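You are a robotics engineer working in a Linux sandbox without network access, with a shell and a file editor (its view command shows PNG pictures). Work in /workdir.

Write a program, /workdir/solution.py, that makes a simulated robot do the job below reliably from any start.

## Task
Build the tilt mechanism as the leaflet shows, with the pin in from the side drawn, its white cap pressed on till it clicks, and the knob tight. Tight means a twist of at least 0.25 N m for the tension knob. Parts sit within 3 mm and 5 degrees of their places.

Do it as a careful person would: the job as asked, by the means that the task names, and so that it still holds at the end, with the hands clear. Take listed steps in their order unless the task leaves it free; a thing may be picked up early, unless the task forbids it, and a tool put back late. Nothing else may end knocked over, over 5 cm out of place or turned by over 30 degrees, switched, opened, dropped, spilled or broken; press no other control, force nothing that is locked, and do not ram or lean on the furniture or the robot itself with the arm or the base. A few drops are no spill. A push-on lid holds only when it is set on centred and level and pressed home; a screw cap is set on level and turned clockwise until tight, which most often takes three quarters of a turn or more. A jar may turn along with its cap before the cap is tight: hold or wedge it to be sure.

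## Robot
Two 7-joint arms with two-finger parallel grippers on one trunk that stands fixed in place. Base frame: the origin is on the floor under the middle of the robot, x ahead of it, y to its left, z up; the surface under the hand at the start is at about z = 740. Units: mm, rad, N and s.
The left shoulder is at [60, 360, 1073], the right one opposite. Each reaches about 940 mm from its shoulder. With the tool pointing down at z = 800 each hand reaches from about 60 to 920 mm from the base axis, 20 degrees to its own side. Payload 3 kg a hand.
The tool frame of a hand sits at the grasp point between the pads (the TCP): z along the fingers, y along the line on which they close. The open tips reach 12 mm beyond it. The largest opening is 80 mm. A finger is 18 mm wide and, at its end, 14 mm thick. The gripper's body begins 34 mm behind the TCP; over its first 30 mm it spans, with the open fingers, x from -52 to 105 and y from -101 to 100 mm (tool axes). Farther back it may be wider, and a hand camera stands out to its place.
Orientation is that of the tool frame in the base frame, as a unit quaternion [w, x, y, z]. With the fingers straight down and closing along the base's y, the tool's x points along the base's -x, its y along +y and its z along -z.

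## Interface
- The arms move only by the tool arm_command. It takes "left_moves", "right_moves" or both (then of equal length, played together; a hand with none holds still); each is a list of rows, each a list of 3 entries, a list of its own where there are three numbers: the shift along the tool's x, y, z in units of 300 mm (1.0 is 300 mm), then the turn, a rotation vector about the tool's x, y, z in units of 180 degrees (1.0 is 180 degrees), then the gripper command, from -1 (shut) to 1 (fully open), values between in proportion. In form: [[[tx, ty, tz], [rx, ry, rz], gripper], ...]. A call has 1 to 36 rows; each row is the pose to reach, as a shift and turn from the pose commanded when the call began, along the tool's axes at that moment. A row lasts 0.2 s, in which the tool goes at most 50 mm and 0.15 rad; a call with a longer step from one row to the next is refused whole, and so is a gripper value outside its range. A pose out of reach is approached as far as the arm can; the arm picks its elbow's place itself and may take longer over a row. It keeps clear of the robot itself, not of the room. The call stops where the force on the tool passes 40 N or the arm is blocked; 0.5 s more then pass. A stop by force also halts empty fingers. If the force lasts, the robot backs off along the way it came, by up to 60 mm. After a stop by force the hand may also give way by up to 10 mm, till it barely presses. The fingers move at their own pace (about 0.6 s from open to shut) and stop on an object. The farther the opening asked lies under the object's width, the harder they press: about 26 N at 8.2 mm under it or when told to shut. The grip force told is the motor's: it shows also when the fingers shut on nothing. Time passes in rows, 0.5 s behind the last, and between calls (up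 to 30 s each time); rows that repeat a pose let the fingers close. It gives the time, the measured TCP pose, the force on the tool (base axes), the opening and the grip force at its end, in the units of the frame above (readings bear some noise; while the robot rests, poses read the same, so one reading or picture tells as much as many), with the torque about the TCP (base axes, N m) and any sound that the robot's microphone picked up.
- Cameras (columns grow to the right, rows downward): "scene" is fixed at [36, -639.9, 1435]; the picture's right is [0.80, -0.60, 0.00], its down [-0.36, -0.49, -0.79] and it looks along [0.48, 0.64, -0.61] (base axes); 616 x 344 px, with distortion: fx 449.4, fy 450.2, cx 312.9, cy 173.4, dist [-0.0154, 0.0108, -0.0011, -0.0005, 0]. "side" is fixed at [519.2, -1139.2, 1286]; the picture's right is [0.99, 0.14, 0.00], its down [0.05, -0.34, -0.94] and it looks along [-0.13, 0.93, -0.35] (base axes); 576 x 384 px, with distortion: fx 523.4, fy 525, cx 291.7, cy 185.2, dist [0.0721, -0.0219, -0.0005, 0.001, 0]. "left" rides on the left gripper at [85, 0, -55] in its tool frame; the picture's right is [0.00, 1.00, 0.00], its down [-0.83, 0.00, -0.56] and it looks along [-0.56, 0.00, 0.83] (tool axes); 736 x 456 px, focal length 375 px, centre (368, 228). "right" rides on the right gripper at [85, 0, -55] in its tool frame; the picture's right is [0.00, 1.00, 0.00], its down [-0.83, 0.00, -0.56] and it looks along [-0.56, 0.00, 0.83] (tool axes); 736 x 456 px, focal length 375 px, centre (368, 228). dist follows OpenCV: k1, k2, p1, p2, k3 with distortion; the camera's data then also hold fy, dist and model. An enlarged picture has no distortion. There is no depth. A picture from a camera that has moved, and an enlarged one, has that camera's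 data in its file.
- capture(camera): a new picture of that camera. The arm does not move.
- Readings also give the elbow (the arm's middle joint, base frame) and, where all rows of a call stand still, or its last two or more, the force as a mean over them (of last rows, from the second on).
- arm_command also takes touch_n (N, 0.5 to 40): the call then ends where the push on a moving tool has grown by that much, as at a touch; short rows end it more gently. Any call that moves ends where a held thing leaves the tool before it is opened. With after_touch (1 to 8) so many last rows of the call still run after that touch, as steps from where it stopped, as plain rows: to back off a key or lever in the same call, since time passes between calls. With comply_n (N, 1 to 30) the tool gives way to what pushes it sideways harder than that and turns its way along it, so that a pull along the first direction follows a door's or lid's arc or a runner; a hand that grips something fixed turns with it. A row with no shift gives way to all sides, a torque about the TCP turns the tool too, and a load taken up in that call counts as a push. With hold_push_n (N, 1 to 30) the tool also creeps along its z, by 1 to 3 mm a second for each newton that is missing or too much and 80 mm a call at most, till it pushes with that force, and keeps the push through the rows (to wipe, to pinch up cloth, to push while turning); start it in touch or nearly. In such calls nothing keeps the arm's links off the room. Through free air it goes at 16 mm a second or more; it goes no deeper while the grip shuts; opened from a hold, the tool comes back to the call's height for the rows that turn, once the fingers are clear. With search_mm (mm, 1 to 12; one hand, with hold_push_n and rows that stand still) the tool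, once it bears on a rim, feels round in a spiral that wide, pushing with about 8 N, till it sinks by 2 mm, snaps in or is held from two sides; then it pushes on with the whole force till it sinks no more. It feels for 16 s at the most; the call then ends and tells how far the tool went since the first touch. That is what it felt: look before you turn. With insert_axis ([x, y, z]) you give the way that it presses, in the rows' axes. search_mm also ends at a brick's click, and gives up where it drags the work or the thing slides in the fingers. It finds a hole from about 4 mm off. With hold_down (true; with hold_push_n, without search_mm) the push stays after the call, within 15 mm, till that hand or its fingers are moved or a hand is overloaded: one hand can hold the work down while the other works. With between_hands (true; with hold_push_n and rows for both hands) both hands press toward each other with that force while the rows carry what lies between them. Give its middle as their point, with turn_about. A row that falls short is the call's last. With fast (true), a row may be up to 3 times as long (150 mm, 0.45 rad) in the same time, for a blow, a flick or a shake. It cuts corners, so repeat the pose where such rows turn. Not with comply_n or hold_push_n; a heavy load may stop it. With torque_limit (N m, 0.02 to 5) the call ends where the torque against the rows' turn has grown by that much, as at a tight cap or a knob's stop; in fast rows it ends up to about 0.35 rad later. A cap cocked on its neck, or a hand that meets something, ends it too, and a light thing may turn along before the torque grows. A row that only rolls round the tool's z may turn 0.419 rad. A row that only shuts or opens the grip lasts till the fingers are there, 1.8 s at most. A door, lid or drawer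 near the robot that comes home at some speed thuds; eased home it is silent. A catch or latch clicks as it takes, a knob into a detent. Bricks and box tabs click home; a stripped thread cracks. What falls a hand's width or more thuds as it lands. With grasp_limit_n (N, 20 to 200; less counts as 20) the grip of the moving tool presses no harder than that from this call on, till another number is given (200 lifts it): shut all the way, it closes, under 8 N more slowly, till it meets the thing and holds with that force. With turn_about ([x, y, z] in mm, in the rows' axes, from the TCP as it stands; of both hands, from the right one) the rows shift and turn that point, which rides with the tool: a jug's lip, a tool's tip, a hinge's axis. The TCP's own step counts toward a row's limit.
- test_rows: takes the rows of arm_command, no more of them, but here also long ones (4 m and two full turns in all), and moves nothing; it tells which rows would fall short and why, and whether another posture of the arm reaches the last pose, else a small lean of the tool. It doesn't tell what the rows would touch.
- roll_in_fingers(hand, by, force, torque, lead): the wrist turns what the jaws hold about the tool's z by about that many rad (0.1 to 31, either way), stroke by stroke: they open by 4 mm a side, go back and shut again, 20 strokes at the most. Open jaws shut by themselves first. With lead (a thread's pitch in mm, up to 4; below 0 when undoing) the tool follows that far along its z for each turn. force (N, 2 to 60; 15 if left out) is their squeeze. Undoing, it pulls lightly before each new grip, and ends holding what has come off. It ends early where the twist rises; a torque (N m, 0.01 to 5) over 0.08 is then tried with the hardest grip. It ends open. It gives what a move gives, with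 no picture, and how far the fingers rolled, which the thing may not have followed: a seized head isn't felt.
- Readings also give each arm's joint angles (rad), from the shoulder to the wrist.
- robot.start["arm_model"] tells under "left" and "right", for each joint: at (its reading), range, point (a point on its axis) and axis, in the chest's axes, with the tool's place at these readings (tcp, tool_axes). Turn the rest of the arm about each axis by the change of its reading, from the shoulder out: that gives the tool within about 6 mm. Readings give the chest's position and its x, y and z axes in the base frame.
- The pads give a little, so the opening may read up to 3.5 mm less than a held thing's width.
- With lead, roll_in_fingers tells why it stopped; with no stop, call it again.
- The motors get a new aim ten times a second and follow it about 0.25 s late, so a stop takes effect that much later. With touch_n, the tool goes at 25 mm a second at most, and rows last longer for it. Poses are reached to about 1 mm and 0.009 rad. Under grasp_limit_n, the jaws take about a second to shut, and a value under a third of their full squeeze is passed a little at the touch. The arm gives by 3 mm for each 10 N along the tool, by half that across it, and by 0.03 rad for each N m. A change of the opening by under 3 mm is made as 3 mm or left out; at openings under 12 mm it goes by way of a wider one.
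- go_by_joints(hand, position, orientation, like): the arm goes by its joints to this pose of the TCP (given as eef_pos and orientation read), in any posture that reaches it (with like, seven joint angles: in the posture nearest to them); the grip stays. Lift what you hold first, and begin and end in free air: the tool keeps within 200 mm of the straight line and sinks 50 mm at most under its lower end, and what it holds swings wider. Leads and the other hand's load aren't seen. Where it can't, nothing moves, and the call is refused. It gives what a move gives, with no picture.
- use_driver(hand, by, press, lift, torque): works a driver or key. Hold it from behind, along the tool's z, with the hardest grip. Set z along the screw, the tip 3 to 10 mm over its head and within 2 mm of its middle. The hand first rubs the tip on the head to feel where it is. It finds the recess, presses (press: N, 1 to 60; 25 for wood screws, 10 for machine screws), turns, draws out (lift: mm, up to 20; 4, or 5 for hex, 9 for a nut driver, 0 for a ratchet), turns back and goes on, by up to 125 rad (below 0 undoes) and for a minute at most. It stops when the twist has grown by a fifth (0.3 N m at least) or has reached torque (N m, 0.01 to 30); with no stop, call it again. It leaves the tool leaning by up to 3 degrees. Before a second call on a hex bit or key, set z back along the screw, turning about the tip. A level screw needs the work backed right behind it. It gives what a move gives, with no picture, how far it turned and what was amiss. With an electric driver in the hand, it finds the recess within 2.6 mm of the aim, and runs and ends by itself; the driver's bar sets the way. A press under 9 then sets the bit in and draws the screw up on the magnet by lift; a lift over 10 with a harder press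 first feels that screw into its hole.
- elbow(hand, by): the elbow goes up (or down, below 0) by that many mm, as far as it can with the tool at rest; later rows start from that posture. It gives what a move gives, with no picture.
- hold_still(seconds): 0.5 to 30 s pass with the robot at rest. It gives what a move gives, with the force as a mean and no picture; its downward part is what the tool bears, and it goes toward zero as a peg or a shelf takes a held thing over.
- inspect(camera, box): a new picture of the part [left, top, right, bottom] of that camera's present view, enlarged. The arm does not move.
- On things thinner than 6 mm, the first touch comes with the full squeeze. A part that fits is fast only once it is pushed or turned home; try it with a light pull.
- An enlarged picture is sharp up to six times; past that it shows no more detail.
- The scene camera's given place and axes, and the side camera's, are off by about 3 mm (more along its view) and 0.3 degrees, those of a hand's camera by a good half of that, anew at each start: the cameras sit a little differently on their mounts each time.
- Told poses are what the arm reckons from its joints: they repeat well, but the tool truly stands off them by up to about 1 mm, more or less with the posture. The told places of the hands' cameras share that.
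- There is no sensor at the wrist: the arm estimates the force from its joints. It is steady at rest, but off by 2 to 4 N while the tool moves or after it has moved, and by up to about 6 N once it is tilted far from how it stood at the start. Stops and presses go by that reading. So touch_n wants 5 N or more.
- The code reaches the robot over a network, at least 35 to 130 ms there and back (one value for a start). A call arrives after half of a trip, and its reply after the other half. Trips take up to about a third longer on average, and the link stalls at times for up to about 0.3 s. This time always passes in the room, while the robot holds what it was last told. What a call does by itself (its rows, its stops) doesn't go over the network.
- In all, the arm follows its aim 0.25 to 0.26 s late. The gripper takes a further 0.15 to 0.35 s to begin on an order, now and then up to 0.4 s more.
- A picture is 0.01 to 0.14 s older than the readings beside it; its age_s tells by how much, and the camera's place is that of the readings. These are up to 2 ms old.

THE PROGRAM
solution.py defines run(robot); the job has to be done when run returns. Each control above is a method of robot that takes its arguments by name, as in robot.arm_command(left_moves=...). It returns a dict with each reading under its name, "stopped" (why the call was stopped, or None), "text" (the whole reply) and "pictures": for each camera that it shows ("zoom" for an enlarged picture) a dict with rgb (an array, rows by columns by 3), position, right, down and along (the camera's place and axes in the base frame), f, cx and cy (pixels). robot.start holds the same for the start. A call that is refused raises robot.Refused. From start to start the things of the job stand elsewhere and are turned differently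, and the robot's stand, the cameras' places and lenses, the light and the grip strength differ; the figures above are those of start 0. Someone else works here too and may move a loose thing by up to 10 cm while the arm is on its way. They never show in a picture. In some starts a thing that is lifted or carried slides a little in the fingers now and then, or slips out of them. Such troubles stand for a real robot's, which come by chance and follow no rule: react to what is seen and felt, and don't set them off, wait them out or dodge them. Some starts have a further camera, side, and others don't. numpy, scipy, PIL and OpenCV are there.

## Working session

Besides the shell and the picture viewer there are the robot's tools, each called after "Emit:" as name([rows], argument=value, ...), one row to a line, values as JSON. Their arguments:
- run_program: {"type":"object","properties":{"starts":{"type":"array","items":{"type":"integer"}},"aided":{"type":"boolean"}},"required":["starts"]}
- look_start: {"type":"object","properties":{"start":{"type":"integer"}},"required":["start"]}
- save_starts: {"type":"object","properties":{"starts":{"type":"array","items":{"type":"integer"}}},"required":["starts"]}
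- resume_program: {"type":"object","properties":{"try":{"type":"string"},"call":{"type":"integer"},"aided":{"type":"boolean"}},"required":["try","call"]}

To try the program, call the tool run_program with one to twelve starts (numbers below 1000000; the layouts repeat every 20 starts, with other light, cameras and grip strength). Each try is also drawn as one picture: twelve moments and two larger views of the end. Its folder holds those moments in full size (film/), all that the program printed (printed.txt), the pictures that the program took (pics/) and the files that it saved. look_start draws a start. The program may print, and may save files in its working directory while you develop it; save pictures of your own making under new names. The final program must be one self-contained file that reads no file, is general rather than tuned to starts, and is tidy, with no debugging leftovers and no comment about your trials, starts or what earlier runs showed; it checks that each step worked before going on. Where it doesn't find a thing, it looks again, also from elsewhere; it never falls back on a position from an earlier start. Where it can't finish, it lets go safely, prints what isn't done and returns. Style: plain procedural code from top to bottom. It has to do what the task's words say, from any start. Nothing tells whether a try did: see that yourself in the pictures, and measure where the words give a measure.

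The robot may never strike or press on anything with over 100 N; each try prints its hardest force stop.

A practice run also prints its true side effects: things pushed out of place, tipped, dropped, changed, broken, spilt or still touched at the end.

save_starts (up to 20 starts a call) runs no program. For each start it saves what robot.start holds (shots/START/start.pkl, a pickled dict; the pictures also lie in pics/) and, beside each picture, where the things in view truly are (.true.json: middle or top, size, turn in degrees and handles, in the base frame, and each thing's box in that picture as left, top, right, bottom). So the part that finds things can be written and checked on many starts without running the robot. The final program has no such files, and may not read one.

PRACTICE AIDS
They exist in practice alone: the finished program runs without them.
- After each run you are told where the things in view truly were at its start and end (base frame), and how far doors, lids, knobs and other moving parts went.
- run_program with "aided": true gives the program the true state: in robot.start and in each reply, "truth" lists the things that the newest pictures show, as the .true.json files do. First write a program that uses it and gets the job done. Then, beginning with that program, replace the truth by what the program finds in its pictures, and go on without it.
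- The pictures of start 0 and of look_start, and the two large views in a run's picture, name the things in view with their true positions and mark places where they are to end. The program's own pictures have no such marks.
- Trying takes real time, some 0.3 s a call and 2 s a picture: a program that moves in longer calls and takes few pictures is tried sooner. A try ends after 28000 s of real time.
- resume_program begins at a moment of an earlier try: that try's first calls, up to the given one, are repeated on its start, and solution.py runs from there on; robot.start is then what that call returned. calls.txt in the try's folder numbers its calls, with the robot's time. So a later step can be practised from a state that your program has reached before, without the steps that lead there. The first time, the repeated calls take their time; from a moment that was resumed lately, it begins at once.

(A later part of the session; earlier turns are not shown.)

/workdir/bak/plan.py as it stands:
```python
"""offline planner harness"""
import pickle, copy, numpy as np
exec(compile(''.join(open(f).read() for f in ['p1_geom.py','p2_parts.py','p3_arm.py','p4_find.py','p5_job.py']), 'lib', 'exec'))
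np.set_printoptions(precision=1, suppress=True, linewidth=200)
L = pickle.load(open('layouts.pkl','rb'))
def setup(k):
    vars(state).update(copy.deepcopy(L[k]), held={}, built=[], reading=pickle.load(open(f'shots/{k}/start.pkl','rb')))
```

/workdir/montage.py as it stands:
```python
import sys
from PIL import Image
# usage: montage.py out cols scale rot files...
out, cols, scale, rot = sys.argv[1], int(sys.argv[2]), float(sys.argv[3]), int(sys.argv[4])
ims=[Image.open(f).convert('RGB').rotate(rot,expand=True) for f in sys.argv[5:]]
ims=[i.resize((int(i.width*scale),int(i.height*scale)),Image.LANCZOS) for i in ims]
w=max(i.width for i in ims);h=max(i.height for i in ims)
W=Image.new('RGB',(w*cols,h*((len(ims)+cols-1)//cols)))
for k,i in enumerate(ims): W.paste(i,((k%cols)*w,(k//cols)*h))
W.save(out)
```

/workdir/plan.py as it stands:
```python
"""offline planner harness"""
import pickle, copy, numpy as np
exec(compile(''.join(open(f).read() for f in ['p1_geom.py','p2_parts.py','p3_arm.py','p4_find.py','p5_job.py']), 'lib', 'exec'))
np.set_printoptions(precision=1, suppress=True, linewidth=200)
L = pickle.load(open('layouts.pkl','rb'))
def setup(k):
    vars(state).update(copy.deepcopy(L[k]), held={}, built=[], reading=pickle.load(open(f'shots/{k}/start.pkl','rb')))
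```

```bash
cd /workdir && python kl.py 037_start376 "INJECT ['stop', 'mid', 0.72]" 0 170 | grep -v "G200" | cut -c1-200
```

```text
INJECT ['stop', 'mid', 0.72]
 [101 t=129] r 14 [725.6 31.1 812.3] yaw 123 F [2. 0. 2.] Mz 0.0 o 21.7 g 16.0 
 [102 t=132] r 7 [726.6 7.1 807.4] yaw 72 F [1.8 1.8 -1.5] Mz 0.13 o 21.7 g 17.0 
 [103 t=133] r 3 [726.6 -4.6 795.2] yaw 50 F [0.7 0.3 -1.5] Mz 0.1 o 29.6 g 0.1 
 [107 t=138] r 2 [726.6 -4.2 865.2] yaw 50 F [1.5 0.2 -1.3] Mz 0.14 o 33.7 g 0.0 
===== the first rubber stop after call 108
 [109 t=141] l 5 [538.2 320.5 1059.9] yaw 0 F [-1.8 -0.1 -0.8] Mz 0.03 o 80.0 g 0.1 right hand out of reach, approached as far as the arm can: row 4 (row 4: the arm is stretched; short by 10.0 mm and 
 [109 t=141] r 5 [725.8 -5.1 1011.4] yaw 50 F [1.4 0.1 -0.9] Mz 0.07 o 80.0 g 0.0 right hand out of reach, approached as far as the arm can: row 4 (row 4: the arm is stretched; short by 10.0 mm and 0.
 [110 t=143] l 7 [619.3 189.8 1059.7] yaw -0 F [-1.7 0.3 -0.6] Mz 0.07 o 80.0 g 0.1 
 [110 t=143] r 7 [618.7 -188.9 1060.7] yaw -0 F [0.7 1.4 0.8] Mz 0.17 o 80.0 g 0.1 
 see 027 l knob 0.25 0.25/258 0.22/255 0.20/286 at [785.41 -210.96 739.48] yaw 6.6 
 see 028 l stop 0.95 at [497.41 -148.41 739.44] yaw -0.0 
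 see 029 l stop 0.92 0.94/142 0.93/145 0.92/158 at [725.55 0.2 746.46] yaw 0.0 [77.45 28.55 3.18 -0.11 -0.26 -0.07] 
 see 030 l stop 0.89 at [725.29 0.54 747.06] yaw 0.0 [77.19 28.89 3.78 0. -0.17 -0.07] 
 plan stop right RELAY cost 9.36 [497.41 -148.41 739.44] up [0. 0. 1.] gap 20.0 w 24 [-0.01 -0. 5. ] tilt -0.00 last None
 [117 t=151] l 5 [539.9 320.1 1049.8] yaw -0 F [-1.1 0.7 -1.5] Mz 0.08 o 80.0 g 0.1 
 [118 t=152] r 1 [619.3 -189.9 1060.1] yaw -0 F [0. -0.8 -0.5] Mz 0.09 o 80.0 g 0.1 
 [119 t=154] r go_by_joints [619.6 -189.7 1060. ] yaw -0 F [0.6 0. -0.3] Mz 0.09 o 80.0 g 0.0 
 [120 t=156] r 10 [497.4 -148.8 865.9] yaw 60 F [1.9 -1. -1.1] Mz 0.08 o 80.0 g 0.2 
 see 031 r stop 0.96 at [497.31 -148.19 740.23] yaw -0.0 
 see 032 r cover 0.12 0.12/284 0.09/206 up [0. 0. -1.] at [422.71 -38.29 767.96] yaw 0.0 
 plan stop right RELAY cost 7.63 [497.31 -148.19 740.23] up [0. 0. 1.] gap 20.0 w 24 [-0.01 -0. 5. ] tilt -0.00 last None
 [125 t=165] r 5 [497.3 -148.2 782.7] yaw 75 F [2.2 -0.7 -0.6] Mz 0.06 o 37.8 g 0.1 T12 
 see 033 r stop 0.96 at [497.26 -148.22 740.05] yaw -0.0 
 [127 t=167] r 3 [497.6 -147.9 755.7] yaw 75 F [0.8 0.7 -0.5] Mz 0.15 o 37.8 g 0.0 T8 
 [129 t=169] r 2 [497.2 -148.2 755. ] yaw 75 F [1.1 -0.5 -0.8] Mz 0.1 o 21.4 g 17.7 G20 
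 [130 t=170] r 1 [496.8 -148.4 774.2] yaw 75 F [2. -1.3 -1.6] Mz -0.06 o 21.4 g 17.3 
 [131 t=201] r 1 [497.5 -148.3 777.2] yaw 75 F [1.5 -1.2 -2.1] Mz -0.04 o 21.4 g 17.5 
 see 034 r stop 0.97 at [496.73 -148.3 763.23] yaw -0.0 
 [133 t=202] r 1 [498.2 -147.7 777.1] yaw 75 F [1.9 -0.9 -2. ] Mz -0.05 o 21.4 g 17.1 T12 
 [134 t=205] r 10 [497.6 -148. 754. ] yaw 75 F [2. -1.4 -0.3] Mz 0.11 o 21.4 g 17.7 T8 stopped in row 10 (right hand): TOUCH
 [136 t=207] r 3 [497.7 -147.9 809.2] yaw 75 F [2.3 0.4 -2.1] Mz 0.07 o 33.5 g 0.0 
 plan stop right RELAY cost 7.57 [496.94 -147.96 740. ] up [0. 0. 1.] gap 20.0 w 24 [-0.01 -0. 5. ] tilt -0.00 last None
 [137 t=211] r 2 [498. -148.6 866. ] yaw 75 F [1.8 0.3 -0.1] Mz 0.16 o 79.7 g 0.1 
 [138 t=212] r 2 [496.8 -147.9 866.1] yaw 75 F [2.5 -1.4 0.4] Mz 0.14 o 79.7 g 0.0 
 see 035 r stop 0.97 at [496.99 -148.32 740.2 ] yaw -0.0 
 plan stop right RELAY cost 7.63 [496.99 -148.32 740.2 ] up [0. 0. 1.] gap 20.0 w 24 [-0.01 -0. 5. ] tilt -0.00 last None
 [142 t=220] r 5 [496.8 -148.1 783.6] yaw 75 F [-1. 0.5 -0.3] Mz 0.03 o 38.4 g 0.1 T12 
 see 036 r stop 0.94 at [497.02 -148.11 740.09] yaw -0.0 
 [144 t=222] r 3 [497.7 -148.2 755. ] yaw 75 F [1.6 0.5 -0.5] Mz 0.21 o 38.4 g 0.0 T8 
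 [146 t=225] r 2 [497.5 -148.3 754.9] yaw 75 F [2. 0.8 -0.3] Mz 0.18 o 21.4 g 17.2 G20 
 [147 t=225] r 1 [497.2 -148.6 774.5] yaw 75 F [2. 1. -1.] Mz 0.11 o 21.4 g 17.3 
 [148 t=256] r 1 [497.5 -148.6 777.2] yaw 75 F [1.9 1.7 -1.4] Mz 0.09 o 21.4 g 17.1 
 see 037 r stop 0.97 at [496.85 -148.68 763.04] yaw -0.0 
 [150 t=257] r 1 [497.6 -148.6 777.3] yaw 75 F [1.9 1.5 -1.5] Mz 0.09 o 21.4 g 17.6 T12 
 [151 t=260] r 10 [497.8 -147.1 754.5] yaw 75 F [2.4 0.9 -0.9] Mz 0.09 o 21.4 g 17.8 T8 stopped in row 10 (right hand): TOUCH
 [153 t=262] r 3 [497.5 -147. 809.9] yaw 75 F [1.7 0.6 0.8] Mz -0.09 o 33.5 g 0.0 
 plan stop right RELAY cost 7.57 [497.24 -147.15 740. ] up [0. 0. 1.] gap 20.0 w 24 [-0.01 -0. 5. ] tilt -0.00 last None
 [154 t=266] r 2 [497.8 -146.7 866.2] yaw 75 F [1.8 0.7 -1. ] Mz 0.09 o 79.4 g 0.0 
 [155 t=267] r 2 [496.8 -147.1 865.8] yaw 75 F [1.7 -0.5 -0.7] Mz 0.17 o 79.4 g 0.1 
 see 038 r stop 0.97 at [497.19 -147.07 740.11] yaw -0.0 
 plan stop right RELAY cost 7.63 [497.19 -147.07 740.11] up [0. 0. 1.] gap 20.0 w 24 [-0.01 -0. 5. ] tilt -0.00 last None
 [159 t=276] r 5 [497.2 -147.4 782.9] yaw 75 F [2.3 0.6 -0.6] Mz 0.04 o 37.4 g 0.0 T12 
 see 039 r stop 0.98 at [497.25 -147.32 740.24] yaw -0.0 
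 [161 t=277] r 3 [497.4 -147.2 755.6] yaw 75 F [2.3 0. 0.1] Mz 0.07 o 37.4 g 0.0 T8 
 [163 t=280] r 2 [497.5 -147.4 755.6] yaw 75 F [0.6 -0.2 -0.5] Mz 0.07 o 21.4 g 17.0 G20 
 [164 t=281] r 1 [497.4 -147.6 775.6] yaw 75 F [2.4 -0.3 -0.4] Mz -0.09 o 21.4 g 17.2 
 [165 t=312] r 1 [497.5 -147.5 777.5] yaw 75 F [2.4 0.2 -1.2] Mz -0.11 o 21.4 g 17.1 
 see 040 r stop 0.96 at [496.98 -147.33 762.59] yaw -0.0 
 [167 t=312] r 1 [497.5 -147.5 777.5] yaw 75 F [2.4 0.3 -1.1] Mz -0.07 o 21.4 g 16.9 T12 
 [168 t=315] r 10 [498.1 -147.2 755.1] yaw 75 F [0.5 1.4 3.9] Mz 0.18 o 21.4 g 17.1 T8 
 [170 t=317] r 3 [498.7 -147.1 809.1] yaw 75 F [2.3 1.4 -0.3] Mz 0.12 o 33.4 g 0.1 
 plan stop right RELAY cost 7.57 [497.67 -146.95 740. ] up [0. 0. 1.] gap 20.0 w 24 [-0.01 -0. 5. ] tilt -0.00 last None
 [171 t=322] r 2 [498.2 -147.1 865.9] yaw 75 F [3.1 1.7 0.2] Mz 0.04 o 79.8 g 0.1 
 [172 t=322] r 2 [497.9 -147.4 865.7] yaw 75 F [3.3 1.2 -0.4] Mz 0.1 o 79.8 g 0.1 
 see 041 r stop 0.97 at [497.53 -147.2 740.05] yaw 0.0 
 plan stop right RELAY cost 7.63 [497.53 -147.2 740.05] up [0. 0. 1.] gap 20.0 w 24 [-0.01 -0. 5. ] tilt -0.00 last None
 [176 t=331] r 5 [497.1 -147. 782.9] yaw 75 F [3.3 0.3 -0.3] Mz 0.17 o 38.4 g 0.1 T12 
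 see 042 r stop 0.96 at [497.53 -147.26 740.17] yaw 0.0 
 [178 t=333] r 3 [497.7 -147.4 755.4] yaw 75 F [1.5 0.6 0.4] Mz -0.01 o 38.4 g 0.1 T8 
 [180 t=335] r 2 [497.8 -147.4 755.4] yaw 75 F [1.5 0.3 0.1] Mz -0.03 o 21.3 g 17.7 G20 
 [181 t=336] r 1 [497.5 -147.1 775.6] yaw 75 F [2.3 -0.5 -0.5] Mz -0.11 o 21.3 g 16.9 
 [182 t=367] r 1 [497.9 -147.7 776.8] yaw 75 F [1.1 -1.1 -1.1] Mz -0.13 o 21.3 g 17.5 
 see 043 r stop 0.97 at [497.38 -147.64 762.44] yaw 0.0 
 [184 t=368] r 1 [497.9 -147.3 776.8] yaw 75 F [0.2 -1.5 -0.6] Mz -0.12 o 21.3 g 17.4 T12 
 [185 t=371] r 10 [498.3 -146.8 754.8] yaw 75 F [-0.3 1.8 -2.1] Mz -0.08 o 21.3 g 16.9 T8 stopped in row 10 (right hand): TOUCH
 [187 t=373] r 3 [497.8 -147.6 810.5] yaw 75 F [4.3 2.1 -2.3] Mz 0.01 o 33.3 g 0.1 
 plan stop right RELAY cost 7.57 [497.87 -146.71 740. ] up [0. 0. 1.] gap 20.0 w 24 [-0.01 -0. 5. ] tilt -0.00 last None
 [188 t=376] r 2 [498.2 -147.8 866.1] yaw 75 F [0.5 -0.5 0.6] Mz 0.06 o 79.7 g 0.0 
 [189 t=377] r 2 [497.4 -146.3 866.3] yaw 75 F [0.1 -0.4 0.3] Mz 0.03 o 79.7 g 0.1 
 see 044 r stop 0.96 at [497.58 -146.55 740.11] yaw -0.0 
 plan stop right RELAY cost 7.63 [497.58 -146.55 740.11] up [0. 0. 1.] gap 20.0 w 24 [-0.01 -0. 5. ] tilt -0.00 last None
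 [193 t=385] r 5 [497.9 -146.8 783.1] yaw 75 F [1.6 1.3 0.2] Mz 0.2 o 37.8 g 0.0 T12 
 see 045 r stop 0.93 at [497.63 -146.83 740.1 ] yaw -0.0 
 [195 t=387] r 3 [497.3 -146.7 755.1] yaw 75 F [2.6 -0.6 -0.4] Mz 0.16 o 37.8 g 0.0 T8 
 [197 t=390] r 2 [497.6 -146.8 755.2] yaw 75 F [2.5 -0.8 -0.2] Mz 0.18 o 21.3 g 17.5 G20 
 [198 t=391] r 1 [497.1 -146.8 775.4] yaw 75 F [0.5 -0.6 1.2] Mz -0.02 o 21.2 g 18.3 
 [199 t=422] r 1 [498.3 -146.4 777.4] yaw 75 F [0.6 -1.1 1. ] Mz -0.05 o 21.2 g 17.6 
 see 046 r stop 0.97 at [497.81 -146.09 763.48] yaw -0.0 
 [201 t=422] r 1 [498.5 -147.4 777.2] yaw 75 F [0.3 -1.2 1.1] Mz -0.05 o 21.2 g 18.3 T12 
 [202 t=425] r 10 [497.9 -146.8 754.1] yaw 75 F [2.1 -0.1 0.1] Mz 0.09 o 21.2 g 18.0 T8 stopped in row 10 (right hand): TOUCH
 [204 t=428] r 3 [497.9 -147.7 809.6] yaw 75 F [0.1 -0.6 -0.4] Mz 0.02 o 33.1 g 0.1 
!!!!! SETBACK the stop can't be taken so that it reaches its place
 [208 t=432] r 2 [497.5 -147.3 866.2] yaw 75 F [2.5 -0.9 -0.6] Mz 0.1 o 37.2 g 0.0 
 plan stop right RELAY cost 7.63 [497.43 -146.47 740. ] up [0. 0. 1.] gap 20.0 w 24 [-0.01 -0. 5. ] tilt -0.00 last None
 [210 t=438] r 4 [496.9 -146.2 866.4] yaw 75 F [3.2 -1. 0. ] Mz 0.08 o 80.0 g 0.0 
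 see 047 r stop 0.97 at [497.48 -146.75 739.97] yaw -0.0 
 plan stop right RELAY cost 7.63 [497.48 -146.75 739.97] up [0. 0. 1.] gap 20.0 w 24 [-0.01 -0. 5. ] tilt -0.00 last None
 [214 t=447] r 5 [498. -146.8 782.9] yaw 75 F [1.2 1.7 -0.9] Mz 0.09 o 38.1 g 0.1 T12 
 see 048 r stop 0.94 at [497.35 -146.78 740. ] yaw -0.0 
 [216 t=449] r 3 [497.4 -146.7 755.4] yaw 75 F [-0.1 -1. -0.1] Mz 0.09 o 38.1 g 0.1 T8 
 [218 t=452] r 2 [497.6 -146.7 755.4] yaw 75 F [-0.2 -0.9 0.1] Mz 0.07 o 21.2 g 17.9 G20 
 [219 t=452] r 1 [497.7 -147. 774.7] yaw 75 F [2.4 -0.5 -2. ] Mz 0.07 o 21.2 g 17.8 
 [220 t=483] r 1 [497.4 -146.8 777.1] yaw 75 F [1.4 -1. -1.5] Mz 0.08 o 21.2 g 18.3 
 see 049 r stop 0.95 at [496.81 -147.21 762.68] yaw -0.0 
 [222 t=484] r 1 [498.3 -146. 777.3] yaw 75 F [2.3 -1.2 -2. ] Mz 0.07 o 21.2 g 17.5 T12 
 [223 t=487] r 10 [497.9 -146.8 755. ] yaw 75 F [1.1 -1.6 0.4] Mz 0.09 o 21.2 g 17.9 T8 stopped in row 10 (right hand): TOUCH
 [225 t=489] r 3 [497.6 -147.2 810.5] yaw 75 F [0.2 1.7 -0.7] Mz 0.03 o 33.1 g 0.1 
 plan stop right RELAY cost 7.57 [497.41 -147.06 740. ] up [0. 0. 1.] gap 20.0 w 24 [-0.01 -0. 5. ] tilt -0.00 last None
 [226 t=493] r 2 [498.3 -146.9 866.9] yaw 75 F [2.4 1.6 0. ] Mz 0.08 o 79.6 g 0.0 
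 [227 t=494] r 2 [497.4 -146.5 866.4] yaw 75 F [1.7 0.8 0.3] Mz 0.06 o 79.6 g 0.1 
 see 050 r stop 0.96 at [497.04 -146.45 740.27] yaw -0.1 
 plan stop right RELAY cost 7.63 [497.04 -146.45 740.27] up [0. 0. 1.] gap 20.0 w 24 [-0.01 -0. 5. ] tilt -0.00 last None
 [231 t=503] r 5 [497.1 -146.5 783.5] yaw 75 F [3.3 1.1 1. ] Mz 0.08 o 38.0 g 0.1 T12 
 see 051 r stop 0.93 at [497.11 -146.76 740.32] yaw -0.1 
 [233 t=505] r 3 [496.4 -146.5 755.1] yaw 75 F [3.3 1.5 -0.8] Mz 0.13 o 38.0 g 0.0 T8 
 [235 t=508] r 2 [496.7 -146.5 755.2] yaw 75 F [3.4 1.2 -0.5] Mz 0.12 o 21.2 g 18.2 G20 
 [236 t=508] r 1 [496.6 -146.5 774.8] yaw 75 F [4.1 0.5 -0.5] Mz 0.08 o 21.2 g 18.1 
 [237 t=539] r 1 [496.6 -146.3 777.3] yaw 75 F [4. 1.1 -1. ] Mz 0.04 o 21.2 g 18.2 
 see 052 r stop 0.95 at [495.81 -146.25 763.34] yaw -0.1 
 [239 t=540] r 1 [497.9 -147.2 777.3] yaw 75 F [2.7 1.2 0.1] Mz 0.02 o 21.2 g 17.9 T12 
 [240 t=543] r 10 [498.4 -147. 754.5] yaw 75 F [1.4 0.2 -0.2] Mz 0.19 o 21.2 g 18.5 T8 stopped in row 10 (right hand): TOUCH
 [242 t=546] r 3 [497.9 -147.3 810.2] yaw 75 F [0.6 0.4 0.7] Mz 0.04 o 33.1 g 0.0 
 plan stop right RELAY cost 7.57 [497.57 -146.85 740. ] up [0. 0. 1.] gap 20.0 w 24 [-0.01 -0. 5. ] tilt -0.00 last None
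 [243 t=550] r 2 [497.7 -147.5 865.8] yaw 75 F [1.2 0.7 -1. ] Mz -0.05 o 79.8 g 0.1 
##### GAVE UP
```

```bash
cd /workdir && grep -n "pin" runs/037_start371/log.txt | head -12 | cut -c1-200; python kl.py 037_start371 "===== the first rubber stop" 0 260 | grep -v "G200" | grep -v "  see" | cut -c1-170 | awk 'length>0' | grep -E "=====|#####|!!!!!|plan|TOUCH|FORCE|heard" | head -70
```

```text
8:   see 003 l pin 0.78 0.78/319 0.49/308  at [444.8  382.75 768.6 ] yaw -90.3 moved [ 65.75  -0.8   -1.4    0.09  -0.   179.68]   head 0.71/134
===== the first rubber stop after call 77
 plan stop left ready cost 4.41 [579.92 250.18 740.48] up [0. 0. 1.] gap 16.6 w 24 [-0.01 -0. 5. ] tilt 0.18 last None
 plan stop left ready cost 2.43 [579.94 250.41 740.4 ] up [0. 0. 1.] gap 16.5 w 24 [-0.01 -0. 5. ] tilt 0.18 last None
##### INJECT ['stop', 'mid', 0.39]
===== the first rubber stop after call 97
 plan stop left ready cost 3.95 [391.86 242.44 740.47] up [0. 0. 1.] gap 15.2 w 24 [-0.01 -0. 5. ] tilt 0.18 last None
 plan stop left ready cost 2.48 [391.53 243.1 740.24] up [0. 0. 1.] gap 18.9 w 24 [-0.01 -0. 5. ] tilt 0.18 last None
##### RECOVERED stop in 24 s
##### INJECT ['stop', 'mid', 0.6]
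===== the first rubber stop after call 115
 plan stop left ready cost 3.89 [576.97 193.71 740.47] up [0. 0. 1.] gap 20.0 w 24 [-0.01 -0. 5. ] tilt 0.18 last None
 plan stop left ready cost 2.91 [577.13 195.06 740.42] up [0. 0. 1.] gap 10.2 w 24 [-0.01 -0. 5. ] tilt 0.18 last None
##### RECOVERED stop in 22 s
##### INJECT ['stop', 'mid', 0.83]
===== the first rubber stop after call 134
!!!!! SETBACK the stop is not in its seat
 plan stop left ready cost 2.53 [574.36 140.03 743.55] up [0. 0. 1.] gap 14.0 w 24 [-0.01 -0. 5. ] tilt 0.18 last None
 plan stop left ready cost 6.95 [572.04 85.65 747.77] up [0. 0. 1.] gap 2.6 w 24 [-0.01 -0. 5. ] tilt 0.18 last None
 plan stop left ready cost 5.67 [572.7 85.27 747.29] up [0. 0. 1.] gap 2.0 w 24 [-0.01 -0. 5. ] tilt 0.18 last None
##### RECOVERED stop in 36 s
 [163 t=201] l 2 [567.8 41. 761.9] yaw -0 F [-0.6 1.3 0.1] Mz 0.34 o 22.4 g 24.9 T8 stopped in row 2 (left hand): TOUCH
===== the second rubber stop after call 167
 plan stop left ready cost 4.06 [576.02 140.61 743.48] up [0. 0. 1.] gap 12.6 w 24 [-0.01 -0. 5. ] tilt 0.18 last None
 plan stop left ready cost 2.49 [576.01 140.14 743.39] up [0. 0. 1.] gap 12.6 w 24 [-0.01 -0. 5. ] tilt 0.18 last None
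 [189 t=231] l 2 [423.9 42.1 769.6] yaw -75 F [-0.1 0.8 0.2] Mz 0.06 o 22.1 g 23.0 T8 stopped in row 2 (left hand): TOUCH
 [194 t=235] l 2 [424.3 42. 762.4] yaw -75 F [-1.1 1.6 0.7] Mz 0.1 o 22.8 g 22.3 T8 stopped in row 2 (left hand): TOUCH
===== the housing after call 198
 plan housing left ready cost 2.89 [521.95 338.24 739.86] up [-0. 0. 1.] gap 20.0 w 37 [-45 0 47] tilt -0.00 last None
 plan housing left ready cost 1.42 [522.23 337.66 739.96] up [-0. 0. 1.] gap 20.0 w 37 [-45 0 47] tilt -0.00 last None
##### INJECT ['housing', 'mid', 0.51]
===== the housing after call 219
 plan housing left ready cost 2.52 [515.8 197.2 741.75] up [0. 0. 1.] gap 20.0 w 37 [-45 0 47] tilt -0.00 last None
 plan housing left ready cost 0.66 [516.97 197.86 742.16] up [0. 0. 1.] gap 20.0 w 37 [-45 0 47] tilt -0.00 last None
##### RECOVERED housing in 51 s
##### INJECT ['housing', 'mid', 0.27]
===== the housing after call 255
 plan housing left ready cost 2.66 [519.02 269.69 745.14] up [0. 0. 1.] gap 18.1 w 37 [-45 0 47] tilt -0.00 last None
 plan housing left ready cost 0.77 [517.9 268.98 747.58] up [-0.06 -0.07 1. ] gap 20.0 w 37 [-45 0 47] tilt -0.07 last None
##### RECOVERED housing in 38 s
===== leaving after call 292
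```

```bash
cd /workdir && ls runs/037_start371 | grep -v "^fit_" | head -40; ls runs/037_start371/film
```

```text
calls.txt
film
film.png
log.txt
pics
printed.txt
solution.py
state_115.pkl
state_134.pkl
state_167.pkl
state_198.pkl
state_2.pkl
state_219.pkl
state_255.pkl
state_28.pkl
state_292.pkl
state_47.pkl
state_77.pkl
state_97.pkl
00_0s.png
01_23s.png
02_44s.png
03_62s.png
04_83s.png
05_106s.png
06_134s.png
07_167s.png
08_213s.png
09_251s.png
10_313s.png
11_367s.png
```

```bash
cd /workdir && python montage.py /tmp/m.png 3 0.9 0 runs/037_start371/film/0[0-9]*.png runs/037_start371/film/1*.png && python kl.py 037_start371 "===== the first rubber stop" 0 40 | grep -v G200 | cut -c1-150
```

```text
===== the first rubber stop after call 77
 plan stop left ready cost 4.41 [579.92 250.18 740.48] up [0. 0. 1.] gap 16.6 w 24 [-0.01 -0. 5. ] tilt 0.18 last None
 [78 t=85] r 1 [493.1 41. 866.5] yaw -180 F [2.9 -2.8 -0.1] Mz -0.01 o 71.9 g 0.0 
 [79 t=88] r 14 [520. -172.5 866.6] yaw 79 F [1.8 -0.4 0.5] Mz 0.02 o 71.9 g 0.0 
 [80 t=91] r 11 [541.4 -339.7 1050.8] yaw -0 F [1.4 -0.7 0.7] Mz -0.01 o 71.9 g 0.0 
 [81 t=94] l 10 [580.1 250.8 866. ] yaw -30 F [-0.8 0.3 1.9] Mz 0.09 o 79.9 g 0.1 
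 see 023 l stop 0.92 at [579.94 250.41 740.4 ] yaw 0.0 
 plan stop left ready cost 2.43 [579.94 250.41 740.4 ] up [0. 0. 1.] gap 16.5 w 24 [-0.01 -0. 5. ] tilt 0.18 last None
 [85 t=100] l 5 [580.3 250.9 783.3] yaw -30 F [-0.4 -0.1 1. ] Mz -0.04 o 38.3 g 0.1 T12 
 see 024 l stop 0.95 at [579.85 251.08 740.52] yaw 0.0 
 [87 t=102] l 3 [580.1 250.8 755.2] yaw -30 F [-2.5 1.6 1.5] Mz 0.01 o 38.3 g 0.2 T8 
 [89 t=106] l 2 [580. 250.8 755.2] yaw -30 F [-2.5 1.3 1.4] Mz 0.0 o 21.8 g 17.5 G20 
 [90 t=107] l 1 [579.6 251.2 774.5] yaw -30 F [-0.2 1.2 -0.7] Mz 0.11 o 21.8 g 17.3 
##### INJECT ['stop', 'mid', 0.39]
 [91 t=108] l 2 [577.3 209.1 777.4] yaw -24 F [-1.4 2.6 0.6] Mz 0.02 o 21.8 g 17.4 
 [92 t=109] l 3 [574.9 145.3 818.5] yaw -15 F [-0.8 1.3 -0.4] Mz 0.05 o 29.7 g 0.1 
 [94 t=111] l 2 [574.7 145. 866.4] yaw -15 F [-1.3 1.4 0.1] Mz -0.08 o 33.7 g 0.1 
===== the first rubber stop after call 97
 plan stop left ready cost 3.95 [391.86 242.44 740.47] up [0. 0. 1.] gap 15.2 w 24 [-0.01 -0. 5. ] tilt 0.18 last None
 [98 t=118] l 7 [391.6 242.9 865.9] yaw -30 F [0. 1.3 -0.6] Mz -0.07 o 79.9 g 0.0 
 see 025 l stop 0.93 at [391.53 243.1 740.24] yaw 0.0 
 see 026 l stop 0.93 at [576.97 193.71 740.47] yaw -0.0 
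 plan stop left ready cost 2.48 [391.53 243.1 740.24] up [0. 0. 1.] gap 18.9 w 24 [-0.01 -0. 5. ] tilt 0.18 last None
 [103 t=124] l 5 [391.6 243. 782.9] yaw -45 F [-1.1 -0.7 1.5] Mz 0.05 o 38.6 g 0.0 T12 
 see 027 l stop 0.96 at [392. 243.34 740.21] yaw 0.0 
 [105 t=126] l 3 [391.8 243.2 755. ] yaw -45 F [-0.9 2.3 0.2] Mz 0.25 o 38.6 g 0.0 T8 
 [107 t=130] l 2 [391.9 243.6 755. ] yaw -45 F [-1.2 2.3 0. ] Mz 0.17 o 21.1 g 19.3 G20 
 [108 t=130] l 1 [391.3 243.8 774.6] yaw -45 F [-1.4 1.3 -0.8] Mz -0.11 o 21.1 g 18.9 
##### RECOVERED stop in 24 s
 [109 t=133] l 9 [580.5 251.3 794.5] yaw -45 F [-1.7 1.1 -0.8] Mz 0.13 o 21.1 g 19.4 
##### INJECT ['stop', 'mid', 0.6]
 [110 t=134] l 5 [574.3 145.9 825.7] yaw -30 F [-1.5 2.7 -0.5] Mz 0.05 o 21.1 g 19.1 
```

View /tmp/m.png

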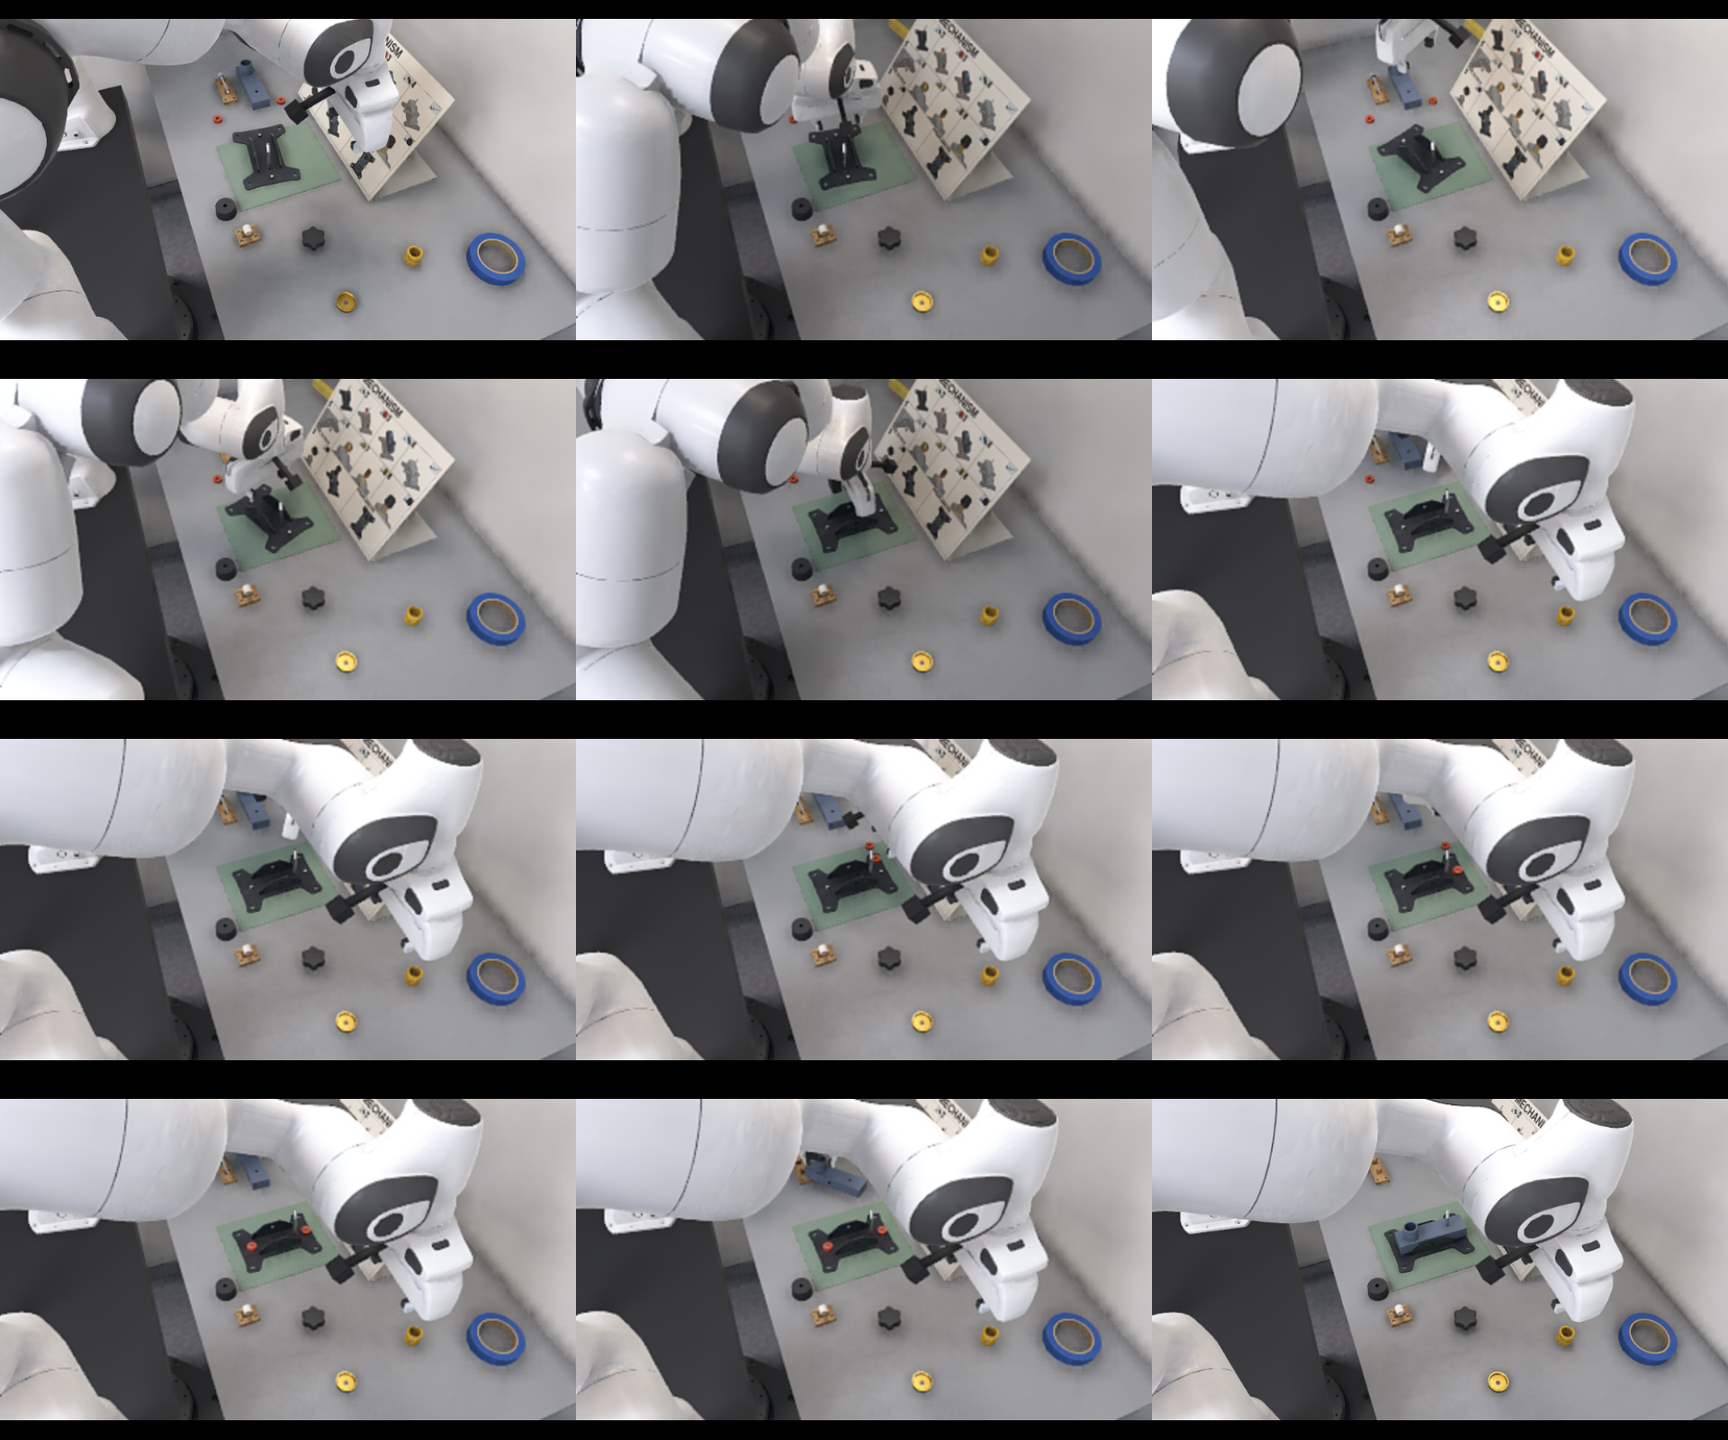

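```bash
cd /workdir && python kl.py 037_start371 "===== the housing" 0 95 | grep -v G200 | cut -c1-170
```

```text
===== the housing after call 198
 plan housing left ready cost 2.89 [521.95 338.24 739.86] up [-0. 0. 1.] gap 20.0 w 37 [-45 0 47] tilt -0.00 last None
 [199 t=239] l 2 [423.4 42.3 866.7] yaw -75 F [-0.2 0.9 -0.4] Mz 0.04 o 79.9 g 0.1 
 [200 t=243] l 14 [517.2 359.6 867.2] yaw -174 F [-2. 0. 1.2] Mz 0.07 o 79.9 g 0.0 
 [201 t=243] l 1 [523.4 383.4 866.5] yaw 179 F [-1.2 0.4 0.1] Mz -0.06 o 79.9 g 0.1 
 see 053 l housing 0.90 0.90/587 0.53/562 at [522.23 337.66 739.96] yaw -90.8 
 plan housing left ready cost 1.42 [522.23 337.66 739.96] up [-0. 0. 1.] gap 20.0 w 37 [-45 0 47] tilt -0.00 last None
 [205 t=248] l 3 [523.3 382.3 821.9] yaw 179 F [-0.7 2. 0.5] Mz 0.16 o 51.2 g 0.1 T12 
 see 054 l housing 0.93 at [522.43 337.73 740.34] yaw -90.9 
 [207 t=250] l 3 [523.7 382.1 794.8] yaw 179 F [-2.2 1.7 1. ] Mz 0.12 o 51.2 g 0.0 T8 
 [209 t=252] l 2 [523.7 382.3 795. ] yaw 179 F [-2.1 1.2 1. ] Mz 0.14 o 38.0 g 20.9 G20 
 [211 t=254] l 1 [523.5 382.3 814.5] yaw 179 F [0.2 1.4 -4.8] Mz -0.18 o 37.6 g 40.3 
 [212 t=255] l 1 [523.6 382.6 818. ] yaw 179 F [-1.1 1.4 -4.6] Mz 0.08 o 37.6 g 41.2 
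##### INJECT ['housing', 'mid', 0.51]
 [213 t=257] l 7 [491.4 242.2 817.8] yaw -144 F [0.1 1.8 -2.8] Mz 0.16 o 37.6 g 40.5 
 [214 t=258] l 3 [477.9 182.3 835.6] yaw -127 F [-0.7 2.6 1.3] Mz 0.12 o 45.5 g 0.1 
 [216 t=260] l 1 [478.2 182.3 866.5] yaw -127 F [-0.9 0.9 0.5] Mz -0.11 o 49.5 g 0.1 
===== the housing after call 219
 [220 t=265] l 5 [478.3 182.7 1059.4] yaw -127 F [-1.7 0.2 -0.8] Mz -0.12 o 79.5 g 0.1 
 [220 t=265] r 5 [542.1 -339.3 1060.3] yaw 0 F [1.8 0.8 -0.8] Mz 0.05 o 79.9 g 0.0 
 [221 t=268] l 14 [589.3 188.5 1060. ] yaw -28 F [-1.3 1.6 0.8] Mz -0.22 o 79.5 g 0.1 
 [221 t=268] r 14 [619.3 -189.9 1059.8] yaw 0 F [1. -1.3 0.1] Mz 0.02 o 79.9 g 0.0 
 [222 t=270] l 4 [619.8 189.8 1060.5] yaw 0 F [-0.8 1.9 1.4] Mz 0.06 o 79.5 g 0.1 
 [222 t=270] r 4 [620. -190.4 1060.1] yaw 0 F [1.5 -0.8 0.1] Mz 0.01 o 79.9 g 0.1 
 see 055 l housing 0.51 0.51/593 0.47/574 at [512.21 202.28 740.45] yaw -50.9 
 see 056 l cup 0.35 0.35/167 0.23/343 up [0. 0. -1.] at [844.02 572.18 749.65] yaw -0.0 
 see 057 l housing 0.62 0.64/411 0.64/410 0.62/448 up [-0.68 -0.02 -0.73] at [486.34 233.42 724.04] yaw 130.1 
 see 058 r housing 0.97 0.97/197 0.80/226 0.65/189 up [0.02 0.02 -1. ] at [515.51 199.08 767.69] yaw -50.3 
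 see 059 r housing 0.55 0.55/177 0.51/191 0.47/131 up [-0.82 -0.38 -0.44] at [832.98 -390.68 758.41] yaw -31.2 
 [230 t=282] l 1 [619.8 189.9 1060.2] yaw -0 F [-0.2 1.7 0.1] Mz 0.1 o 79.5 g 0.0 
 [230 t=282] r 1 [620. -190.4 1060. ] yaw 0 F [1.5 -0.9 0.3] Mz 0.02 o 79.9 g 0.1 
 [231 t=284] l 5 [450.8 190.5 1059.4] yaw -0 F [-1.1 1.7 1.5] Mz -0.01 o 79.5 g 0.0 
 [231 t=284] r 5 [451.6 -189.4 1060.3] yaw 0 F [0. -0.3 1.6] Mz -0.04 o 79.9 g 0.0 
 see 060 l housing 0.80 0.80/597 0.48/594 at [515.8 197.2 741.75] yaw -50.7 
 plan housing left ready cost 2.52 [515.8 197.2 741.75] up [0. 0. 1.] gap 20.0 w 37 [-45 0 47] tilt -0.00 last None
 [235 t=288] r 5 [540.2 -339.7 1050.4] yaw -0 F [3.4 -0.5 1.7] Mz -0.05 o 79.9 g 0.0 
 [236 t=292] l 14 [476.7 219.2 865.9] yaw -98 F [-2.2 -0.4 -0.2] Mz 0.09 o 79.5 g 0.0 
 [237 t=294] l 6 [486.8 232. 865.9] yaw -141 F [-1.3 1.5 -0.2] Mz 0.21 o 79.5 g 0.0 
 see 061 l housing 0.85 0.85/589 0.54/563 at [516.97 197.86 742.16] yaw -50.8 
 plan housing left ready cost 0.66 [516.97 197.86 742.16] up [0. 0. 1.] gap 20.0 w 37 [-45 0 47] tilt -0.00 last None
 [241 t=298] l 3 [487.9 232.3 824.3] yaw -141 F [-0.9 0.5 0.5] Mz 0.13 o 50.5 g 0.1 T12 
 see 062 l housing 0.82 at [517.21 197.79 742.29] yaw -50.8 
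 [243 t=300] l 3 [488.7 232.5 796.2] yaw -141 F [-1.8 1.5 2. ] Mz 0.27 o 50.5 g 0.1 T8 
 [245 t=303] l 2 [488.4 233.3 796.3] yaw -141 F [-1.7 1.2 1.6] Mz 0.01 o 38.0 g 20.6 G20 
 [247 t=306] l 1 [487.6 232.8 816.1] yaw -141 F [-0.1 1. -4.6] Mz 0.0 o 37.6 g 40.3 
##### RECOVERED housing in 51 s
 [248 t=308] l 7 [495.2 372.5 846.3] yaw -141 F [-1.3 0.2 -4.2] Mz 0.17 o 37.6 g 40.5 
##### INJECT ['housing', 'mid', 0.27]
 [249 t=310] l 3 [485.6 310.7 847.4] yaw -132 F [-0.8 0.7 -5.3] Mz 0.16 o 37.6 g 40.2 
 [250 t=311] l 3 [476.7 248.6 846.6] yaw -122 F [0.8 2.2 0.8] Mz 0.1 o 45.5 g 0.0 
 [252 t=314] l 1 [476.6 248.6 865.9] yaw -121 F [0.1 1.3 0. ] Mz 0.02 o 49.5 g 0.0 
===== the housing after call 255
 [256 t=319] l 5 [476.7 249.8 1060.2] yaw -121 F [-1.1 2.6 -0.2] Mz 0.03 o 79.9 g 0.0 
 [256 t=319] r 5 [539.9 -338.6 1059.9] yaw -0 F [-0.5 -0.5 -0.8] Mz 0.01 o 79.9 g 0.1 
 [257 t=322] l 14 [594.7 200.3 1060.1] yaw -21 F [-0.2 0.5 0.8] Mz 0.1 o 79.9 g 0.0 
 [257 t=322] r 14 [619.5 -190. 1059.7] yaw 0 F [1. -2.2 0.3] Mz -0.19 o 79.9 g 0.0 
 [258 t=323] l 3 [619.5 190. 1060.7] yaw -0 F [-0.5 2.4 0.6] Mz 0.15 o 79.9 g 0.2 
 [258 t=323] r 3 [620.3 -189.9 1060. ] yaw 0 F [0.8 -2.2 -0.5] Mz -0.13 o 79.9 g 0.1 
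 see 063 l housing 0.57 0.57/496 0.45/464 at [519.02 269.69 745.14] yaw -48.9 
 see 064 l cup 0.25 0.28/167 0.25/343 at [840.31 571.23 740.73] yaw 0.0 
 plan housing left ready cost 2.66 [519.02 269.69 745.14] up [0. 0. 1.] gap 18.1 w 37 [-45 0 47] tilt -0.00 last None
 [263 t=326] r 5 [538.8 -339.7 1050.3] yaw -0 F [2.4 -0.9 0.9] Mz 0.08 o 79.9 g 0.1 
 [264 t=330] l 14 [524.5 274. 866.1] yaw -103 F [-1.4 0.8 0.1] Mz 0.1 o 79.9 g 0.1 
 [265 t=331] l 5 [489.4 303.4 866.1] yaw -139 F [0.7 0.7 0.3] Mz 0.08 o 79.9 g 0.1 
 see 065 l housing 0.43 0.43/586 0.32/562 at [520.82 269.61 748.81] yaw -47.6 
 see 066 l housing 0.38 0.38/583 0.36/562 at [520.24 269.58 747.67] yaw -47.4 
 see 067 l cover 0.17 0.17/193 0.12/292 at [515.28 337.67 738.17] yaw 0.0 
 see 068 l housing 0.88 0.89/386 0.88/589 0.88/589 at [517.88 268.98 747.57] yaw -48.7 
 see 069 l housing 0.87 0.87/589 0.54/562 at [517.9 268.98 747.58] yaw -48.7 
 plan housing left ready cost 0.77 [517.9 268.98 747.58] up [-0.06 -0.07 1. ] gap 20.0 w 37 [-45 0 47] tilt -0.07 last None
 [273 t=340] l 2 [494.1 301.8 831.2] yaw -139 F [-0.5 0.9 0. ] Mz 0.2 o 51.2 g 0.0 T12 
 see 070 l housing 0.87 at [517.92 269.08 747.74] yaw -48.8 
 [275 t=342] l 3 [492.8 302.7 804.3] yaw -139 F [-1.5 0.9 1.7] Mz 0.1 o 51.2 g 0.2 T8 
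 [277 t=345] l 2 [493. 302.7 804.2] yaw -139 F [-1.9 1.5 2.1] Mz 0.09 o 38.0 g 20.7 G20 
 [279 t=347] l 1 [492.6 302.8 823.8] yaw -139 F [-2.4 2.7 -5.2] Mz 0.07 o 37.6 g 40.8 
##### RECOVERED housing in 38 s
 [280 t=348] l 1 [492. 303.1 838.5] yaw -139 F [-1.4 0.3 -4.2] Mz 0.11 o 37.6 g 41.1 
 [281 t=351] l 13 [446.4 40.9 907.2] yaw -90 F [-1. 1.6 -4.1] Mz 0.12 o 37.6 g 40.6 
```

```bash
cd /workdir && cat ed.py && cat t16.py && cat t18.py
```

```text
def sub(f, a, b, n=1):
    s = open(f).read(); assert s.count(a) == n, (f, a, s.count(a)); open(f, 'w').write(s.replace(a, b))
def redef(f, name, text):
    """replace a top-level def by text (empty: delete)"""
    import re
    s = open(f).read(); m = re.search(rf'^def {name}\(.*?(?=\n\n\n|\Z)', s, re.S | re.M); assert m, name
    end = m.end() + (3 if not text and s[m.end():m.end()+3] == '\n\n\n' else 0)
    out = s[:m.start()] + text.strip('\n') + s[end:]
    open(f, 'w').write(out if out.endswith('\n') else out + '\n')
exec(open("plan.py").read())
import time
np.set_printoptions(precision=2)
def setup(k):
    d = copy.deepcopy(L[k]); P = d['places']
    f = d['fixed']; 
    vars(state).update(places=P, cradles={n: P[n][0] for n in CRADLES}, leaflet=f[(f[:,0] > P['mat'][0][0,3] + 150)], held={}, built=[], slipped={}, tried=[], headroom=0, reading=pickle.load(open(f'shots/{k}/start.pkl','rb')))
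if __name__ == '__main__':
  rng = np.random.default_rng(0)
  for k in range(20):
    out = []
    for name, pitch in (('spring', PI/2), ('cover', PI/2), ('cup', PI), ('cap', PI/2), ('cap', 0), ('pin', .07), ('knob', .7)):
        setup(k); W = work_place(); state.places['plate'] = [W]; state.places['stop'] = []; state.places['housing'] = []
        state.built = [('stop', s) for s in SEATS['stops']] + [('housing', SEATS['housing'])]
        P = state.places[name][0]; state.places[name] = []
        near = cKDTree(obstacles()[:, :2])
        while True:
            at = P[:2,3] + rng.normal(size=2) * 50
            T = settled(name, resting(name, flat(*at, 0, rng.uniform(0, 2*PI)) @ pose(turn=(0, pitch, 0)) @ pose(-MIDDLES[name])))
            if near.query(cloud(SHAPES[name], T)[:, :2])[0].min() > 5: break
        state.places[name] = [T]; target = W @ SEATS[name] @ pose((0,0,PARTS[name].drop)); hands = {'pin': ['left'], 'cap': ['right']}.get(name, SIDE); grips = PARTS[name].grips
        t0 = time.time()
        try: p = plan_pick(name, target, grips, hands)
        except Setback as e: out.append(f'{name} NONE'); continue
        G = p.place @ p.grip; s = f"{name} {p.hand[0]} c{p.cost:.1f}"
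        if not p.ready:
            taken = inv(G) @ T; state.places[name] = []
            lean = np.eye(4) if p.last_tilt is None else pose(turn=six(down((0, 0, 0), 0, p.last_tilt) @ taken)[3:])
            pts = obstacles()
            Q = next((Q for most in (2,5) for Q in free_places(name, lean) if easiest(p.hand, [off_ground(Q @ inv(taken), grasp_boxes(p.width))], grasp_boxes(p.width), pts)[0] < most and plan_grasp(name, [left_lying(name, Q)], target, grips, hands).cost < DETOUR), None)
            s += ' %.2f>%s' % (np.arcsin(G[2,0]), p.last_tilt and round(p.last_tilt,2)) + (' NOSPOT' if Q is None else ' drop%.0f' % (off_ground(Q @ inv(taken), grasp_boxes(p.width)) - Q @ inv(taken))[2,3])
        if time.time() - t0 > 5: s += ' %.0fs' % (time.time() - t0)
        out.append(s)
    print(k, ' | '.join(out))
exec(open("t16.py").read().split("if __name__")[0])
# planned costs of the normal job
for k in range(20):
    setup(k); out = []; W = work_place()
    for name, seat in [('plate', None), ('stop', SEATS['stops'][0]), ('stop', SEATS['stops'][1])] + [(n, SEATS[n]) for n in ('housing', 'pin', 'cap', 'cup', 'spring', 'cover', 'knob')]:
        target = W if seat is None else W @ seat @ pose((0,0,PARTS[name].drop))
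        hands = {'pin': ['left'], 'cap': ['right']}.get(name, SIDE); grips = PARTS[name].grips[:1 if name == 'knob' else 9]
        try: p = plan_pick(name, target, grips, hands); out.append(f"{name[:3]} {p.hand[0]}{'' if p.ready else '*'}{p.cost:.1f}"); forget(name, p.place)
        except Setback: out.append(f'{name} NONE'); state.places[name] = []
        if seat is None: state.places['plate'] = [W]
        else: state.built.append((name, seat))
    print(k, ' '.join(out))
```

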